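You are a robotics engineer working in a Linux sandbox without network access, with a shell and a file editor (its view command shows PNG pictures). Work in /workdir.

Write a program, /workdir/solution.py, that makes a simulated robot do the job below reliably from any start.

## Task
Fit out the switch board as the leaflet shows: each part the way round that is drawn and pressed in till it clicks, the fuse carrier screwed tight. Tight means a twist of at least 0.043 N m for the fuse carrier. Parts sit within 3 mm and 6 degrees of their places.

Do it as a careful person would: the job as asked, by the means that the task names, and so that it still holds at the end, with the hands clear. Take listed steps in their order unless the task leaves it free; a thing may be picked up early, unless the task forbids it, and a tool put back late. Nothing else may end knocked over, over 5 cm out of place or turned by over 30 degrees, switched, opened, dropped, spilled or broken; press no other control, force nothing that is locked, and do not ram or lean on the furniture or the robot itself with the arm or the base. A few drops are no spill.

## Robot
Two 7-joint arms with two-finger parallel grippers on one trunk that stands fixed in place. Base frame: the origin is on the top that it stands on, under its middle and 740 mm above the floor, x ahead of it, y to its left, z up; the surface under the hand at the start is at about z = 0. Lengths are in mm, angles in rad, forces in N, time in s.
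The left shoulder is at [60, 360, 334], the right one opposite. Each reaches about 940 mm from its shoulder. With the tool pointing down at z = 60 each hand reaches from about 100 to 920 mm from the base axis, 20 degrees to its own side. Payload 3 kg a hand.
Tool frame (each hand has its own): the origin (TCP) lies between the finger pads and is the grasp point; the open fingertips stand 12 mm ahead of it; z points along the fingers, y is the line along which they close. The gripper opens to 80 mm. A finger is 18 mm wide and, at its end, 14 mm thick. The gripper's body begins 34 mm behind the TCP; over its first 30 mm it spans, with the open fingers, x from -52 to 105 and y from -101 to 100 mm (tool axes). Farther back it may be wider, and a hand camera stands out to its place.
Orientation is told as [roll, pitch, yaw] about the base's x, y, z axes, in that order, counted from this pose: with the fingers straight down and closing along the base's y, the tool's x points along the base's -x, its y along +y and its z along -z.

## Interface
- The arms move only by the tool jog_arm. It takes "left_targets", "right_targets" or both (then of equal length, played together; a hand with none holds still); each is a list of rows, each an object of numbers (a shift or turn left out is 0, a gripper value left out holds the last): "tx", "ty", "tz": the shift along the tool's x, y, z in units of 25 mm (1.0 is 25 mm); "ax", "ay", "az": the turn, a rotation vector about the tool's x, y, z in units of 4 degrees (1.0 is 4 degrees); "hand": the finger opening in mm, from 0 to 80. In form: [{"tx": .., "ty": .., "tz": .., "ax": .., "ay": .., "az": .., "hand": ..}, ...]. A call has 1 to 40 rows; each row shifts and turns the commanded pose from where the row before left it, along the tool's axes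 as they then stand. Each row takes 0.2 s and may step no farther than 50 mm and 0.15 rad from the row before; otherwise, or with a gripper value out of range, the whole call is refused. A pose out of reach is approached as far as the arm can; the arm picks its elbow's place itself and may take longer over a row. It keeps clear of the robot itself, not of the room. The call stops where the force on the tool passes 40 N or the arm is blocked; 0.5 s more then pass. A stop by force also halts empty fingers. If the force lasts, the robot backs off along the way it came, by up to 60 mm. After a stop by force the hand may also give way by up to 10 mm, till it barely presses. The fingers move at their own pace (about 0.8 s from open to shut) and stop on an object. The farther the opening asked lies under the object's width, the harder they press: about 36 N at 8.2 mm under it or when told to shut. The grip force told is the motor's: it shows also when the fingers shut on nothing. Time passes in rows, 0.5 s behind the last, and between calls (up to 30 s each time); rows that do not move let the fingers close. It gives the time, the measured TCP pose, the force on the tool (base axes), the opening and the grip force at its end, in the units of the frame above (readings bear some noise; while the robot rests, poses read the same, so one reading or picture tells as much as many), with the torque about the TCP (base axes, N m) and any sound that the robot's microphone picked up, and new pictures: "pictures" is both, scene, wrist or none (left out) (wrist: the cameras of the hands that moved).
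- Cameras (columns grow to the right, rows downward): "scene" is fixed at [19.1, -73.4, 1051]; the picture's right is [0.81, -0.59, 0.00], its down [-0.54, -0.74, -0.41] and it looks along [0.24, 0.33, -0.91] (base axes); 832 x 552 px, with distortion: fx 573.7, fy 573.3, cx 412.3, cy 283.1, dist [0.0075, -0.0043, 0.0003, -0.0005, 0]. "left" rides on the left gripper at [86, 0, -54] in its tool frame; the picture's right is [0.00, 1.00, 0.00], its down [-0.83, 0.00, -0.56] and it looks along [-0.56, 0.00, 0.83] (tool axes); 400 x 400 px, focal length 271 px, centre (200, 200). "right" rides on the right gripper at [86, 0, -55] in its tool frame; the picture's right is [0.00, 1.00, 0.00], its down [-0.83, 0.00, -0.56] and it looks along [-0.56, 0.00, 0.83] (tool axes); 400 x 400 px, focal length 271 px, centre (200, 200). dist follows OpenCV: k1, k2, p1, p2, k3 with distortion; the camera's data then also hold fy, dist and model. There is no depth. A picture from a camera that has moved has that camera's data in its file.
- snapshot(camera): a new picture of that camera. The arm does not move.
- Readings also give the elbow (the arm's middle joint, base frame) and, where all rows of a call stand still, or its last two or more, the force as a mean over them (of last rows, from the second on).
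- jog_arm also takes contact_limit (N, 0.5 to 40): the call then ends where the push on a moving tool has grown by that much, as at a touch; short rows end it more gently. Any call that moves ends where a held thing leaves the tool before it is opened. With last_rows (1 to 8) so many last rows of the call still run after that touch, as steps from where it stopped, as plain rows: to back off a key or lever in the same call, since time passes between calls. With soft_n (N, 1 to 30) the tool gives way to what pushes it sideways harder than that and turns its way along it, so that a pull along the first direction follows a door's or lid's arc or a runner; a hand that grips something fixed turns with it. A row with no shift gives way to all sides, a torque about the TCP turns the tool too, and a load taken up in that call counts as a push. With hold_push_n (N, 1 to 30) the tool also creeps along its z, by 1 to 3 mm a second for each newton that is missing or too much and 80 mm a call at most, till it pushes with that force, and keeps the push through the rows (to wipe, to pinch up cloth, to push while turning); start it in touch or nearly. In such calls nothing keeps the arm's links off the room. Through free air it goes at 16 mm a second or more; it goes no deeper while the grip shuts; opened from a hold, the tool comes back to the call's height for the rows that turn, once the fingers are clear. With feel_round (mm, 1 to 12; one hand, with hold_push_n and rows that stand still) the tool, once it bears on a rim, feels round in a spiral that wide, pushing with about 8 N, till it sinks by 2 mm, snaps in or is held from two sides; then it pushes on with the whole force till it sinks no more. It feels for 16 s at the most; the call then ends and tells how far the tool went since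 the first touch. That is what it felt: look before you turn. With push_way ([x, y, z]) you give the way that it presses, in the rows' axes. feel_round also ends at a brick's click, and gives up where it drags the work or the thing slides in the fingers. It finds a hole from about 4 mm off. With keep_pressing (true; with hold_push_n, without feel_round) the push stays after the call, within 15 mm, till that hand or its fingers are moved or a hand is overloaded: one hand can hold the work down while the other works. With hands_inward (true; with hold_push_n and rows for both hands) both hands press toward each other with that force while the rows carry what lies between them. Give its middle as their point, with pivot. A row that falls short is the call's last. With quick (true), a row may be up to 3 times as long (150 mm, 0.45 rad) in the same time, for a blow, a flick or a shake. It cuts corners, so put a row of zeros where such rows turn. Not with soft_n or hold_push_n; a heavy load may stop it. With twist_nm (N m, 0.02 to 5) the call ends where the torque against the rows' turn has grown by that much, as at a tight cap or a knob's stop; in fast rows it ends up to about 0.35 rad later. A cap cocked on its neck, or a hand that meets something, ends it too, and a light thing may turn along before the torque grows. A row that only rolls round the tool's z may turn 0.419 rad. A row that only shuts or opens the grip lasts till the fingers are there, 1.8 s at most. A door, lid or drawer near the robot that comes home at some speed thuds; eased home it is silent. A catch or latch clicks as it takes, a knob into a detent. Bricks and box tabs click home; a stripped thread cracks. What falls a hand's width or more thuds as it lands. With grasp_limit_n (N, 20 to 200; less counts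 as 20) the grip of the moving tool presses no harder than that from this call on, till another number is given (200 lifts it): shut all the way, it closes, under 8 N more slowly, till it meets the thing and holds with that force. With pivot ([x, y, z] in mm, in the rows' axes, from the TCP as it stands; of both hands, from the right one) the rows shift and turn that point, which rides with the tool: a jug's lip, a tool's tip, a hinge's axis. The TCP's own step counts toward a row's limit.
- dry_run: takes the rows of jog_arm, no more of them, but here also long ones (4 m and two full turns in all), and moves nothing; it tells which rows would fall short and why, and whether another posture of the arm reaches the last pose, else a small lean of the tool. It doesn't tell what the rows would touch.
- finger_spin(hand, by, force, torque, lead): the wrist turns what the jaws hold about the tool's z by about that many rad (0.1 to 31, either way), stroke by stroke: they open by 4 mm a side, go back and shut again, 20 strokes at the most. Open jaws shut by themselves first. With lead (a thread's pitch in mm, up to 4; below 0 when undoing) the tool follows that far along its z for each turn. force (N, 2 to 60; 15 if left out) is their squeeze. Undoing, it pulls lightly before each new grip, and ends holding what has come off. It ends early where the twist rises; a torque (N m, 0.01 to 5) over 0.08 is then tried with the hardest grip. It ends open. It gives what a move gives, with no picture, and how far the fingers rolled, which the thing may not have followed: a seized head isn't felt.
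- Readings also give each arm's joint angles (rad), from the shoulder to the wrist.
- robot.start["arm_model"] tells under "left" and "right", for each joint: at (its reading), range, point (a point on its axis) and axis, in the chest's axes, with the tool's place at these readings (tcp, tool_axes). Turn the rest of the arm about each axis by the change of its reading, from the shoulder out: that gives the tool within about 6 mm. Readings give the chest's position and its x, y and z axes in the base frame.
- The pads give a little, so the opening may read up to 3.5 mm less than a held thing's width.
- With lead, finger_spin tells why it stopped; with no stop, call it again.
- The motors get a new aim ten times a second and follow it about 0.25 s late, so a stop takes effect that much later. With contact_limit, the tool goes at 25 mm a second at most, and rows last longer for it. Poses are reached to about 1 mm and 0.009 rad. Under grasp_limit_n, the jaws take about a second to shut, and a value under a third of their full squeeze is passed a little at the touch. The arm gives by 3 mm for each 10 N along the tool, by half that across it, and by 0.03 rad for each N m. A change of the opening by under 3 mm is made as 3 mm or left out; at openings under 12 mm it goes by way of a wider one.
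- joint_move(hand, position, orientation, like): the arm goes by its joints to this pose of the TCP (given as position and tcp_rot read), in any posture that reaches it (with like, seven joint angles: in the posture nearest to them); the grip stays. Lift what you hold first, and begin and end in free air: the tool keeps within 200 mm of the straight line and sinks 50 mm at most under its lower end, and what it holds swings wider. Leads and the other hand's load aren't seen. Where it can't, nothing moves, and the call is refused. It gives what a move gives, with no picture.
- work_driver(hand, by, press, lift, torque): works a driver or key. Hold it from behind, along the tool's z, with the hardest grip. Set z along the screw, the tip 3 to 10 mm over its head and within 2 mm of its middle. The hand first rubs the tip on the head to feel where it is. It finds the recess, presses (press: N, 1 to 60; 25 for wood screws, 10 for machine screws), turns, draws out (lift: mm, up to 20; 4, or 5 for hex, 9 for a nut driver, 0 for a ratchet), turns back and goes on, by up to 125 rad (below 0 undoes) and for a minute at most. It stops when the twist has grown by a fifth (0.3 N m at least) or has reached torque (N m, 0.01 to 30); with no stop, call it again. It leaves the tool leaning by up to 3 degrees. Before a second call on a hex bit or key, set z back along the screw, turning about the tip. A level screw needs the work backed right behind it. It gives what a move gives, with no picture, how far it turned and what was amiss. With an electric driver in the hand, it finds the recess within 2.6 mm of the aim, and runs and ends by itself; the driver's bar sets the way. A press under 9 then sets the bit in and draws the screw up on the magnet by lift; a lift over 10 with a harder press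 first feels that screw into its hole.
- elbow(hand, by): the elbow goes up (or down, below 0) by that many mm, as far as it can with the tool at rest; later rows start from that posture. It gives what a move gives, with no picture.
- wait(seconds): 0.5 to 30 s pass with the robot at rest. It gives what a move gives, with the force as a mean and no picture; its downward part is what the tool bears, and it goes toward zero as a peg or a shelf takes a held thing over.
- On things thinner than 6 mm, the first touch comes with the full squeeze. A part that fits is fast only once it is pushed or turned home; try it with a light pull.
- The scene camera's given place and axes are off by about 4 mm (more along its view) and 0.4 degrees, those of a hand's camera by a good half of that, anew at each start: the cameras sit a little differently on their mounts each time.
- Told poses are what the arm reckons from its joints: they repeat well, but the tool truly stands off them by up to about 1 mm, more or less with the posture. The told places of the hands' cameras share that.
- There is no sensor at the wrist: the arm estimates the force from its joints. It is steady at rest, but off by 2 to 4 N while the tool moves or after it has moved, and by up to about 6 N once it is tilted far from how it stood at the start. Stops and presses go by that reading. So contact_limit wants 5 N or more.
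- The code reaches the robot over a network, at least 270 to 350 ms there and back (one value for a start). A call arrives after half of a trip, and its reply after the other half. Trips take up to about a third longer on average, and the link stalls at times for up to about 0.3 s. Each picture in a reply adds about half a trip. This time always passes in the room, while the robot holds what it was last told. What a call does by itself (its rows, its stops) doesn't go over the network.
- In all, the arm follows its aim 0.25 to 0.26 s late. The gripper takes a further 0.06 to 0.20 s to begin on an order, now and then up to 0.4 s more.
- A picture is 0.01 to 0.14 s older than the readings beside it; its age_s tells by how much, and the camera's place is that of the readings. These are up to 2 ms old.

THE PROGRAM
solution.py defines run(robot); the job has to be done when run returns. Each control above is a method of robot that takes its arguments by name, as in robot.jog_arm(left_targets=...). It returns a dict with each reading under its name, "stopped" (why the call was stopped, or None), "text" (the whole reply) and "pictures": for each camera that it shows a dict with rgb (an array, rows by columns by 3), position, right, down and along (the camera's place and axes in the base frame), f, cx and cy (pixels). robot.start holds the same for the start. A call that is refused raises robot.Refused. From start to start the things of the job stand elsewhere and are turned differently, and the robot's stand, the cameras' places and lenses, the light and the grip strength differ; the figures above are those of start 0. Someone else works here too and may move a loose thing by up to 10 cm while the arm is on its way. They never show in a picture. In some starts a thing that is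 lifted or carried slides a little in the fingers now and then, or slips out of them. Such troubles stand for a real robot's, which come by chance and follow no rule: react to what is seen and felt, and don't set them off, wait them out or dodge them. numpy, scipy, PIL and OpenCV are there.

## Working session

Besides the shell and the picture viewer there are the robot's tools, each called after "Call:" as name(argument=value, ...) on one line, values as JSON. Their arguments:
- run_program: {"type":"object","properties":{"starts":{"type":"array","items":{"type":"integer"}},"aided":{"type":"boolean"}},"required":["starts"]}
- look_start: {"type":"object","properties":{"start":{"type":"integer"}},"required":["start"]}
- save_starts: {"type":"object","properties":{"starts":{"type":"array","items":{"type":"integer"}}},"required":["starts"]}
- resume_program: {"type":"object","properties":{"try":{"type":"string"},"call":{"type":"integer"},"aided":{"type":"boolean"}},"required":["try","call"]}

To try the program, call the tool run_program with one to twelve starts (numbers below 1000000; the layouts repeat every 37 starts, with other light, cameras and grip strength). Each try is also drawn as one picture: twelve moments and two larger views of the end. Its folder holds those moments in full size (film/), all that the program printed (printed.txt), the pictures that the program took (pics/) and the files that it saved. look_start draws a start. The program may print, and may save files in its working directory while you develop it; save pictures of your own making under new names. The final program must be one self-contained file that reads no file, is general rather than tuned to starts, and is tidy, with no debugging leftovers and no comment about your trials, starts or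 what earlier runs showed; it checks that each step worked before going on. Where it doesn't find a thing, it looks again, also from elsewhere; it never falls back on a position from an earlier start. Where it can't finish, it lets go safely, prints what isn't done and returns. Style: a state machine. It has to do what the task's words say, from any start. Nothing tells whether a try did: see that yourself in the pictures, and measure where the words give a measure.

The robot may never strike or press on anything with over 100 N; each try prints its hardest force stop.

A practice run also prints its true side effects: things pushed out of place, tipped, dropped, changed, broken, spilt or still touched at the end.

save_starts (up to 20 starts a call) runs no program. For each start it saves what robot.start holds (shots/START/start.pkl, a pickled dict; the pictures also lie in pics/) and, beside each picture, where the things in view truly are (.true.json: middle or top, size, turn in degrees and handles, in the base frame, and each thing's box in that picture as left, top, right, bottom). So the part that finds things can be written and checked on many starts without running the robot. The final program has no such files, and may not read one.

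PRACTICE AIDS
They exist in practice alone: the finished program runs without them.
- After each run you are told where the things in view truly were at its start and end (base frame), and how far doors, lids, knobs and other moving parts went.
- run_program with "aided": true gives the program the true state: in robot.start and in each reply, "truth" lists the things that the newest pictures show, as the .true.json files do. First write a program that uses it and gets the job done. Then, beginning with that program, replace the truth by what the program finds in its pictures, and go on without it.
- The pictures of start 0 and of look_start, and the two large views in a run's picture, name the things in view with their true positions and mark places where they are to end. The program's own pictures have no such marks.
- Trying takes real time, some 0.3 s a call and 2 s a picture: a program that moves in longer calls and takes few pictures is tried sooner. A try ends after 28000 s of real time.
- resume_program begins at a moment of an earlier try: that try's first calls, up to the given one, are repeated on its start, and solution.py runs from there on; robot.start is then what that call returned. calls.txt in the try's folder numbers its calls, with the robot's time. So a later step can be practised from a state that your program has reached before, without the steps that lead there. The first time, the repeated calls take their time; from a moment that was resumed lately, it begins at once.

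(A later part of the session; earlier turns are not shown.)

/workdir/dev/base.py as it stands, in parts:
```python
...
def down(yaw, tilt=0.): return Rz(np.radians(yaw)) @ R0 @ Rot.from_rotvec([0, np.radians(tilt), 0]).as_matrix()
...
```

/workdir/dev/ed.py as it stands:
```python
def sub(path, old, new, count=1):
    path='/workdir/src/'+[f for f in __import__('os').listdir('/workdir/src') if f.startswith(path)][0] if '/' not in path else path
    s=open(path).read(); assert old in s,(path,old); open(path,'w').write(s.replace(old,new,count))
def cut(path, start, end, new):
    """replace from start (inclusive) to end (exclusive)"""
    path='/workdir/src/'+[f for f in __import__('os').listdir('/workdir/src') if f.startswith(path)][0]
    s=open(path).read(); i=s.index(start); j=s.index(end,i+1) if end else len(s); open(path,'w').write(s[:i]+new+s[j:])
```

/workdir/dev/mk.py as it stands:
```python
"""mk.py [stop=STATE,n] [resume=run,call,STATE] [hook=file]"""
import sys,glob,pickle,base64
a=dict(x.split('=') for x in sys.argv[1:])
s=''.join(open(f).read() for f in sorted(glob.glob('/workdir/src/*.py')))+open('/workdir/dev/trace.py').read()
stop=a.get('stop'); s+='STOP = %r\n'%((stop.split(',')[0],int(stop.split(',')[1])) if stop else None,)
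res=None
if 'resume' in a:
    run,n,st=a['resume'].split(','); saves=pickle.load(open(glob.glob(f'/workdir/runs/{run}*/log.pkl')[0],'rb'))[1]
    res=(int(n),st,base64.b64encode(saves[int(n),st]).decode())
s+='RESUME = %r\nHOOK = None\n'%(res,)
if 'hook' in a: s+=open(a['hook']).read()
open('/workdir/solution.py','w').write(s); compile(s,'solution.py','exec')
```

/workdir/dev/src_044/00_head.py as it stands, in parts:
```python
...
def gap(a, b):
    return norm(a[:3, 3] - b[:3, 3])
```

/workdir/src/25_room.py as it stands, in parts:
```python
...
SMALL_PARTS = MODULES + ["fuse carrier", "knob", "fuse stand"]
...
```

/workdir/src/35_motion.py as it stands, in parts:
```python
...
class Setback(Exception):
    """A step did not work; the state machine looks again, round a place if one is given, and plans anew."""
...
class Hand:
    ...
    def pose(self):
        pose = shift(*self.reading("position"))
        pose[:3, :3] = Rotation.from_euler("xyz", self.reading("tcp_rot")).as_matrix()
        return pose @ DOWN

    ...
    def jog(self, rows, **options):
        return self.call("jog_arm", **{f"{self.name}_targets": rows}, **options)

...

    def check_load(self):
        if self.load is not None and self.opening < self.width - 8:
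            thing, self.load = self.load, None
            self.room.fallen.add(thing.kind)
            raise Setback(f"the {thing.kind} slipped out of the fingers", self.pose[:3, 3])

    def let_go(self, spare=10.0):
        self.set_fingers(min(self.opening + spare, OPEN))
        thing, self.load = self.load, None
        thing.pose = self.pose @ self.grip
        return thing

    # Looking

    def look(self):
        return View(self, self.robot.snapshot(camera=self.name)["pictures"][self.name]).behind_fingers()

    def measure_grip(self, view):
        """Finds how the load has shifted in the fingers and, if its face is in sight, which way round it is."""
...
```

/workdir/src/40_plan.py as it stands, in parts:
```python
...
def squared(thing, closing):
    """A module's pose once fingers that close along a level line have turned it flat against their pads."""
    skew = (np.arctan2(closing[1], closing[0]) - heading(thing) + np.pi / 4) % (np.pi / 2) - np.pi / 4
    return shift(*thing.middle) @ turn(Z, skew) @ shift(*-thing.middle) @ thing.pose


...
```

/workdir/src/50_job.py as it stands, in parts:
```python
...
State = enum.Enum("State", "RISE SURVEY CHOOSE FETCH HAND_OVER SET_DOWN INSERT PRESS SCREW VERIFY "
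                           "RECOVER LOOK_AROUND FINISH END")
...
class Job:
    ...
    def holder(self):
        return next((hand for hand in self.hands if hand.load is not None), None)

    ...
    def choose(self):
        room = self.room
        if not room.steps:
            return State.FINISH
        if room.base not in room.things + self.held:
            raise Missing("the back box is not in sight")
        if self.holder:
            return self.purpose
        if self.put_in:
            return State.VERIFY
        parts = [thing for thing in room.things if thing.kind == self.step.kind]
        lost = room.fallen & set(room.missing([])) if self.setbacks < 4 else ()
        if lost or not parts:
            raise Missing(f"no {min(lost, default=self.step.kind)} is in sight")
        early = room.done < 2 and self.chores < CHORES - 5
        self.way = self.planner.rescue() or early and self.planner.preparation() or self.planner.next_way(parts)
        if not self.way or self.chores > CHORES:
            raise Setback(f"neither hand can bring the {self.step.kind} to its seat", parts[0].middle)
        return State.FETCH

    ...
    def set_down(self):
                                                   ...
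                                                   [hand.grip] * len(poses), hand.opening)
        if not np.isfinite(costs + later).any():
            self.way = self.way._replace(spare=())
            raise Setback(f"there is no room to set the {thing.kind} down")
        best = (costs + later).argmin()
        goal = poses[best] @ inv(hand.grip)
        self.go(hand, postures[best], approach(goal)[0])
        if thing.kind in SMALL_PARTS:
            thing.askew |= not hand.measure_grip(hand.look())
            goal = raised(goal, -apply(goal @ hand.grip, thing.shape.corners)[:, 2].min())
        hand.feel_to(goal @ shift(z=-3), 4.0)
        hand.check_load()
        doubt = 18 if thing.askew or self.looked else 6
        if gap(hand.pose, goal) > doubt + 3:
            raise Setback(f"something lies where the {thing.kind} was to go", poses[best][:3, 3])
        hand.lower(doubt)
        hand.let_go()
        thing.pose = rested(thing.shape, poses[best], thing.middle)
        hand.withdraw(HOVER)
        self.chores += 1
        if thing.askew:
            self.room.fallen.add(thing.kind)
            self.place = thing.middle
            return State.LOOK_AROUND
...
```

View /tmp/a.png

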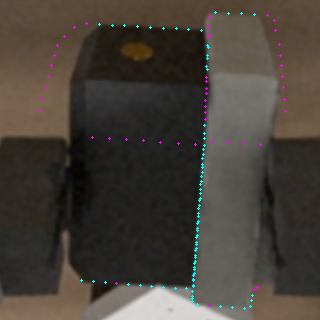

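View /workdir/runs/053_start165/film/11_1734s.png

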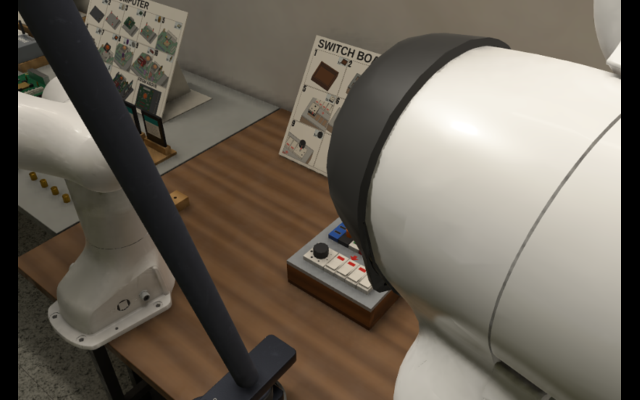

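```bash
cd /workdir && grep -H -A1 "left the tool" runs/*/trace.txt | grep -v "^--" | sed -e 's/the held thing left the tool.*{/{/' | cut -c1-170 | grep -v "slipped out"
```

```text
runs/027_start47/trace.txt:   #306 jog_arm stopped in row 5 (right hand): {} F [-1.2, 0.7, -2.5] w 35.2
runs/028_start47/trace.txt:   #277 jog_arm stopped in row 5 (right hand): {} F [-2.5, 1.3, -0.7] w 15.9
runs/028_start48/trace.txt:   #95 joint_move stopped (right hand): {} F [2.0, 1.0, -0.3] w 0.0
runs/029_start48/trace.txt:   #317 joint_move stopped (right hand): {'heard': 'thud'} F [0.5, 1.7, -0.8] w 0.0
runs/029_start48/trace.txt:   #479 jog_arm stopped in row 5 (left hand): {} F [1.6, -0.4, -0.2] w 0.0
runs/029_start50/trace.txt:   #364 joint_move stopped (right hand): {'heard': 'thud'} F [-0.3, -0.6, 1.5] w 0.0
runs/029_start50/trace.txt:   #622 joint_move stopped (left hand): {'heard': 'thud'} F [0.3, -1.7, 2.1] w 0.0
runs/029_start52/trace.txt:   #37 joint_move stopped (left hand): {} F [0.8, 0.7, -2.3] w 0.0
runs/029_start52/trace.txt:   #67 jog_arm stopped in row 4 (right hand): {} F [0.4, 2.3, -1.0] w 0.0
runs/029_start52/trace.txt:   #375 jog_arm stopped in row 4 (right hand): {} F [-0.3, 0.9, -1.0] w 0.0
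runs/029_start52/trace.txt:   #607 joint_move stopped (left hand): {'heard': 'thud'} F [-0.3, 0.0, -1.0] w 0.0
runs/029_start53/trace.txt:   #278 jog_arm stopped in row 4 (right hand): {} F [-0.6, 2.1, -0.7] w 0.0
runs/030_start55/trace.txt:   #160 joint_move stopped (left hand): {} F [-1.1, 0.7, -1.2] w 0.0
runs/030_start56/trace.txt:   #171 joint_move stopped (right hand): {} F [0.3, 0.0, 2.2] w 0.0
runs/030_start56/trace.txt:   #517 jog_arm stopped in row 5 (left hand): {} F [0.7, 0.1, -0.1] w 16.8
runs/030_start57/trace.txt:   #84 jog_arm stopped in row 3 (left hand): {} F [0.0, -0.7, 0.6] w 0.0
runs/030_start57/trace.txt-   #85 jog_arm stopped in row 14 (left hand): the force on the tool changed by as much as was asked; the  {} F [0.3, 0.1, 1.1] w 0.0
runs/030_start57/trace.txt:   #376 jog_arm stopped in row 5 (right hand): {} F [0.5, 0.4, 0.2] w 14.8
runs/030_start57/trace.txt:   #954 joint_move stopped (left hand): {} F [0.6, -0.1, -0.7] w 0.0
runs/032_start50/trace.txt:   #80 jog_arm stopped in row 5 (left hand): {} F [-1.2, -1.1, 1.0] w 0.0
runs/032_start50/trace.txt:   #133 jog_arm stopped in row 5 (right hand): {} F [0.3, -2.0, -0.1] w 9.0
runs/032_start50/trace.txt:   #314 jog_arm stopped in row 5 (left hand): {} F [0.7, -0.4, -0.4] w 0.0
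runs/032_start50/trace.txt:   #465 joint_move stopped (left hand): {} F [1.1, -1.1, 1.7] w 0.0
runs/032_start50/trace.txt:   #590 jog_arm stopped in row 5 (left hand): {} F [1.2, -0.2, -0.1] w 0.0
runs/032_start52/trace.txt:   #486 jog_arm stopped in row 5 (right hand): {} F [1.1, 1.1, -0.5] w 17.3
runs/032_start53/trace.txt:   #227 jog_arm stopped in row 6 (right hand): {} F [0.1, 1.0, 1.7] w 13.9
runs/032_start53/trace.txt:   #471 joint_move stopped (right hand): {} F [-0.6, 0.9, -0.7] w 0.0
runs/032_start96/trace.txt:   #130 joint_move stopped (left hand): {} F [0.6, 0.4, -0.1] w 0.0
runs/032_start96/trace.txt:   #425 jog_arm stopped in row 5 (left hand): {} F [1.5, 0.6, 0.3] w 7.4
runs/033_start53/trace.txt:   #68 jog_arm stopped in row 5 (right hand): {} F [-0.3, 0.7, 1.0] w 0.0
runs/033_start53/trace.txt:   #216 jog_arm stopped in row 4 (right hand): {} F [-1.4, 1.1, 0.2] w 0.0
runs/033_start53/trace.txt:   #273 jog_arm stopped in row 4 (right hand): {} F [-3.1, 2.5, 0.1] w 0.0
runs/033_start74/trace.txt:   #116 jog_arm stopped in row 4 (right hand): {} F [1.7, -1.4, 1.3] w 0.0
runs/033_start82/trace.txt:   #296 joint_move stopped (left hand): {} F [-0.1, 0.5, 0.3] w 0.0
runs/033_start82/trace.txt:   #420 joint_move stopped (left hand): {} F [0.4, 0.2, -0.4] w 0.0
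runs/033_start82/trace.txt:   #453 joint_move stopped (right hand): {'heard': 'thud'} F [0.7, 0.1, 1.8] w 0.0
runs/034_start53/trace.txt:   #302 jog_arm stopped in row 5 (left hand): {} F [-1.3, -2.7, -0.8] w 0.0
runs/034_start53/trace.txt:   #550 joint_move stopped (right hand): {'heard': 'thud'} F [-2.7, 2.4, 0.9] w 0.0
runs/034_start91/trace.txt:   #389 jog_arm stopped in row 5 (left hand): {} F [0.6, 1.0, -2.0] w 0.0
runs/034_start93/trace.txt:   #544 joint_move stopped (left hand): {'heard': 'thud'} F [0.4, -0.9, -2.0] w 2.9
runs/034_start97/trace.txt:   #423 jog_arm stopped in row 5 (left hand): {} F [-0.9, -0.2, -0.6] w 0.0
runs/034_start97/trace.txt:   #460 joint_move stopped (right hand): {'heard': 'thud'} F [2.0, -1.1, -3.2] w 0.0
runs/035_start111/trace.txt:   #160 joint_move stopped (left hand): {} F [-0.4, -0.5, -1.8] w 0.0
runs/035_start111/trace.txt:   #628 jog_arm stopped in row 5 (left hand): {} F [1.1, -0.8, -2.1] w 18.8
runs/035_start111/trace.txt:   #696 jog_arm stopped in row 5 (left hand): {} F [0.6, -2.7, -2.5] w 0.0
runs/035_start114/trace.txt:   #143 joint_move stopped (left hand): {} F [-0.1, -0.7, 0.0] w 0.0
runs/035_start114/trace.txt:   #355 jog_arm stopped in row 5 (left hand): {} F [-2.1, -0.8, 0.0] w 13.3
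runs/035_start117/trace.txt:   #51 jog_arm stopped in row 5 (left hand): {} F [1.0, -0.5, -0.2] w 0.0
runs/035_start117/trace.txt:   #546 jog_arm stopped in row 9 (left hand): {} F [1.5, -1.4, 2.0] w 0.0
runs/035_start117/trace.txt-   #547 jog_arm stopped in row 6 (left hand): the force on the tool changed by as much as was asked; the c {} F [1.5, -0.1, 1.8] w 0.0
runs/035_start98/trace.txt:   #164 joint_move stopped (right hand): {'heard': 'thud'} F [0.9, 0.0, 0.6] w 0.0
runs/035_start98/trace.txt:   #198 joint_move stopped (right hand): {'heard': 'thud'} F [0.6, 0.5, 1.3] w 0.0
runs/041_start25/trace.txt:   #99 joint_move stopped (left hand): {'heard': 'thud'} F [-3.3, -0.2, -2.7] w 0.0
runs/045_start31/trace.txt:   #64 jog_arm stopped in row 4 (right hand): {} F [-1.6, 0.9, 0.9] w 0.0
runs/045_start31/trace.txt:   #200 joint_move stopped (left hand): {'heard': 'thud'} F [-0.9, 0.8, -0.6] w 0.0
runs/045_start36/trace.txt:   #278 joint_move stopped (right hand): {'heard': 'thud'} F [-2.4, 0.8, -4.6] w 0.0
runs/045_start36/trace.txt:   #496 jog_arm stopped in row 5 (left hand): {} F [-0.3, 1.3, -0.9] w 9.0
runs/048_start149/trace.txt:   #105 jog_arm stopped in row 5 (left hand): {} F [0.8, 0.0, 1.5] w 0.0
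runs/048_start149/trace.txt:   #611 joint_move stopped (left hand): {} F [-0.1, 0.3, 0.4] w 0.0
runs/048_start158/trace.txt:   #189 jog_arm stopped in row 4 (left hand): {} F [-1.8, -0.8, 1.9] w 0.0
runs/048_start158/trace.txt:   #397 joint_move stopped (right hand): {} F [0.7, -0.4, 0.0] w 0.0
runs/048_start161/trace.txt:   #261 joint_move stopped (left hand): {'heard': 'thud'} F [0.2, -2.0, 0.2] w 0.0
runs/048_start166/trace.txt:   #164 jog_arm stopped in row 5 (left hand): {} F [0.9, 1.8, -0.8] w 0.0
runs/048_start166/trace.txt:   #709 jog_arm stopped in row 15 (left hand): {} F [-0.4, -0.5, 0.1] w 0.0
runs/048_start166/trace.txt-   #710 jog_arm stopped in row 2 (left hand): the force on the tool changed by as much as was asked; the c {} F [0.7, 0.2, -0.5] w 0.0
runs/048_start68/trace.txt:   #37 jog_arm stopped in row 5 (right hand): {} F [0.1, -0.1, 1.7] w 0.0
runs/048_start68/trace.txt:   #367 jog_arm stopped in row 5 (right hand): {} F [0.1, 0.4, 1.3] w 18.3
runs/053_start151/trace.txt:   #285 jog_arm stopped in row 5 (right hand): {} F [1.8, -0.2, -2.0] w 16.3
runs/053_start151/trace.txt:   #459 jog_arm stopped in row 5 (right hand): {} F [-0.4, 2.5, -0.8] w 11.2
runs/053_start154/trace.txt:   #262 jog_arm stopped in row 5 (right hand): {} F [-0.3, -1.2, -0.3] w 4.3
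runs/053_start154/trace.txt:   #290 joint_move stopped (left hand): {'heard': 'thud'} F [-1.9, 0.3, -0.9] w 0.0
runs/053_start154/trace.txt:   #665 joint_move stopped (right hand): {'heard': 'thud'} F [0.1, 0.4, 1.5] w 0.0
runs/053_start157/trace.txt:   #643 joint_move stopped (right hand): {'heard': 'thud'} F [-0.4, 1.3, -2.7] w 0.0
runs/053_start165/trace.txt:   #372 jog_arm stopped in row 5 (right hand): {} F [0.2, -1.2, 0.4] w 0.0
runs/053_start165/trace.txt:   #395 jog_arm stopped in row 5 (right hand): {} F [-1.2, 0.3, 3.5] w 9.9
runs/053_start165/trace.txt-   way 0.3 red switch [490. -51.  11.] left HAND_OVER tilt 0 w 40.0 cpu 0.1
runs/053_start165/trace.txt:   #518 jog_arm stopped in row 15 (left hand): {} F [-0.1, 1.6, 1.7] w 8.8
runs/053_start165/trace.txt-   #519 jog_arm stopped in row 3 (left hand): the force on the tool changed by as much as was asked; the c {} F [-0.2, 1.3, 1.6] w 8.8
runs/053_start165/trace.txt:   #538 joint_move stopped (left hand): {'heard': 'thud'} F [2.3, 1.5, -0.2] w 0.0
runs/053_start165/trace.txt:SURVEY: the left arm was stopped: stopped (left hand): the held thing left the tool; the commanded pose is now the measured one
runs/053_start165/trace.txt-#538 1177s RECOVER fuse holder
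runs/053_start165/trace.txt:   #556 joint_move stopped (right hand): {'heard': 'thud'} F [0.6, 1.2, 2.0] w 0.0
```

```bash
cd /workdir && grep -n "" runs/053_start165/trace.txt | sed -n '/#36[0-9] .*FETCH\|#35[0-9] .*FETCH/,/#42[0-9]/p' | cut -c1-250 | head -50; sed -n 386,397p runs/053_start165/calls.txt
```

```text
183:#364 801s FETCH red switch
184:   #367 follow red switch True [ 0.68 -0.88  0.68] [ 0.3  -0.35 -0.11] 0.6 [('red switch', [-0.9, -0.2, 0.1], 81.0, 86)]
185:   #369 follow red switch True [ 0.48 -0.84  0.48] [-0.1   0.18 -0.05] 0.5 [('red switch', [-0.7, -0.4, 0.1], 81.0, 86)]
186:   #372 jog_arm stopped in row 5 (right hand): the held thing left the tool; the commanded pose is now the {} F [0.2, -1.2, 0.4] w 0.0
187:FETCH: the red switch slipped out of the fingers
188:#372 820s RECOVER red switch
189:#372 820s LOOK_AROUND red switch
190:   things fuse stand 263,485; pilot lamp 282,-150; charging port 195,189; knob 231,362; fuse holder 302,-91; fuse carrier 430,39; board 320,50; red switch 458,109 clutter 15
191:   way 1.7 red switch [459. 109.  11.] right SET_DOWN tilt 8 w 40.0 cpu 1.5
192:#382 843s FETCH red switch
193:   #385 follow red switch True [ 0.67 -0.78  0.66] [ 0.21  0.57 -0.2 ] 1.1 [('red switch', [-0.1, -0.9, 0.1], 112.0, 86)]
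194:   #387 follow red switch True [ 0.55 -0.82  0.56] [-0.46 -0.08  0.06] 0.1 [('red switch', [0.4, -0.8, 0.0], 112.0, 86)]
195:#390 863s SET_DOWN red switch
196:   #393 grip [0.77] [-0.83  0.26  0.46] [0.09 0.48 0.5 ]
197:   #395 jog_arm stopped in row 5 (right hand): the held thing left the tool; the commanded pose is now the {} F [-1.2, 0.3, 3.5] w 9.9
198:   way 0.3 red switch [490. -51.  11.] left HAND_OVER tilt 0 w 40.0 cpu 0.1
199:#397 877s FETCH red switch
200:   #403 follow red switch False [0.04 0.92 0.1 ] [0. 0. 0.] 0.0 []
201:FETCH: the red switch is not where it was
202:#403 891s RECOVER red switch
203:#403 891s LOOK_AROUND red switch
204:   #412 follow red switch False [0.07 0.88 0.08] [0. 0. 0.] 0.0 []
205:   things fuse stand 263,485; pilot lamp 282,-150; charging port 195,189; knob 231,362; fuse holder 302,-91; fuse carrier 430,40; board 318,49; red switch 447,-63 clutter 15
206:   way 1.7 red switch [448. -64.  11.] right SET_DOWN tilt 8 w 48.0 cpu 1.7
207:#412 907s FETCH red switch
208:   #415 follow red switch True [ 0.85 -0.54  0.84] [ 0.08 -0.11 -0.2 ] 0.3 [('red switch', [0.1, -0.1, 0.0], 125.0, 86)]
209:   #417 follow red switch True [ 0.63 -0.75  0.63] [-0.25  0.06  0.  ] 0.2 [('red switch', [0.4, -0.2, 0.0], 125.0, 86)]
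210:#420 925s SET_DOWN red switch
386 856.8 s jog_arm
387 857.1 s snapshot
388 859.1 s jog_arm
389 861.0 s jog_arm
390 862.8 s jog_arm
391 865.7 s joint_move
392 867.6 s joint_move
393 867.9 s snapshot
394 872.3 s jog_arm
395 873.9 s jog_arm
396 875.1 s jog_arm
397 876.9 s jog_arm
```

```bash
cd /workdir && python3 - <<'EOF'
exec(open('dev/ed.py').read())
cut('35','    def check_load(self):','    def let_go(','''    def check_load(self):
        """It is a setback if the load has left the fingers, also if they have caught it again by an edge."""
        if self.load is None or self.opening > max(self.width - 8, 2):
            return
        self.jog([{}] * 3)
        thing, self.width = self.load, self.opening
        if self.opening > 3 and thing.kind in SMALL_PARTS:
            thing.askew = True
            raise Setback(f"the {thing.kind} hangs by an edge")
        self.load = None
        self.room.fallen.add(thing.kind)
        raise Setback(f"the {thing.kind} slipped out of the fingers", self.pose[:3, 3])

''')
sub('50','''        doubt = 18 if thing.askew or self.looked else 6
        if gap(hand.pose, goal) > doubt + 3:
            raise Setback(f"something lies where the {thing.kind} was to go", poses[best][:3, 3])
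''','''        doubt, early = 18 if thing.askew else 6, gap(hand.pose, goal) - 3
        if early > doubt + 4 * self.setbacks:
            raise Setback(f"something lies where the {thing.kind} was to go", poses[best][:3, 3])
        thing.askew = thing.askew or thing.kind in SMALL_PARTS and early > doubt
''')
sub('50','''            thing.askew |= not hand.measure_grip(hand.look())
''','''            thing.askew = not hand.measure_grip(hand.look()) or thing.askew
''')
sub('50','''            return self.purpose
''','''            return State.SET_DOWN if self.holder.load.askew else self.purpose
''')
EOF
awk 'length>120' src/*.py; grep -n "askew" src/40_plan.py
cat dev/surv.py
```

```text
117:    """The angle by which fingers that close along a line meet a small part's faces askew."""
133:    usual = list(itertools.product((0, -0.25, 0.25), (18, 11, 7)[:2 + thing.askew], TILTS, [0]))
206:        if wrong_way_up(thing.kind, poses[0]) or thing.askew and thing.kind in SMALL_PARTS:
317:        if wrong_way_up(thing.kind, rest) or thing.askew:
335:        return min([self.detour(thing) for thing in self.room.things if thing.askew and thing.kind != "grid plate"],
"""offline survey test: surv.py run-prefixes [-v]"""
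exec(open('dev/data.py').read())
import time
def survey_of(R):
    ns=[n for n in sorted(R.looks)]; first=[]
    for n in ns:
        if R.looks[n]['state']!='SURVEY': break
        first.append(n)
    return [R.view(n) for n in first]
def fresh(vs):
    room=Room([(60,360,334),(60,-360,334)],(0,0,1100))
    room.find_big_parts(vs,[]); room.chart_furniture(vs); room.clutter=room.find_small_parts(vs,[]); return room
def test(name):
    R=Run(name); vs=survey_of(R); t0=time.time(); room=fresh(vs); T={}
    for v in vs:
        for t in v.rec['truth'] or []: T[t['name'],tuple(t['centre'])]=t
    out=[]; left=list(SMALL_PARTS)+BIG_PARTS[:2]
    for t in room.things:
        left.remove(t.kind); d,tr=min(((norm(np.array(x['centre'])-t.middle),x) for x in T.values() if NM.get(x['name'],x['name']) in SHAPES),key=lambda a:a[0]); n,P=true_pose(tr)
        ang=np.arccos(np.clip(P[:3,2]@t.pose[:3,2],-1,1))/DEG
        if d>25: out.append('GHOST? %s %s'%(t.kind,t.middle[:2].round()))
        elif n!=t.kind: out.append('%s IS %s'%(t.kind,n))
        elif d>4.5 or ang>12: out.append('%s off %.0f %.0f'%(t.kind,d,ang))
    feet=[(l.pose@shift(-l.half[0],0,l.half[2]))[:2,3] for l in room.leaflets[1:]]
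    se=[min((f-(np.array(x['centre'][:2])-(96,0)) for f in feet),key=norm).round().tolist() for x in T.values() if x['name'] in('leaflet','key chart')]
    caps=[x['centre'] for x in T.values() if x['name']=='key cap' and x['centre'][1]>-420]
    miss=sum(min(o.distance(np.array(c)) for o in room.clutter)>3 for c in caps)
    print(name,'%.0fs'%(time.time()-t0),'sheets',len(feet),se,'caps missed %d/%d'%(miss,len(caps)),'clutter',len(room.clutter),out,'MISSING %s'%left if left else '')
    return room,vs
if __name__=='__main__':
    for a in sys.argv[1:]:
        for d in sorted(glob.glob(f'runs/{a}*')): test(d.split('/')[-1])
```

```bash
cd /workdir && python3 dev/mk.py && python3 -c "import ast;ast.parse(open('solution.py').read())"
```

```text
(no output)
```

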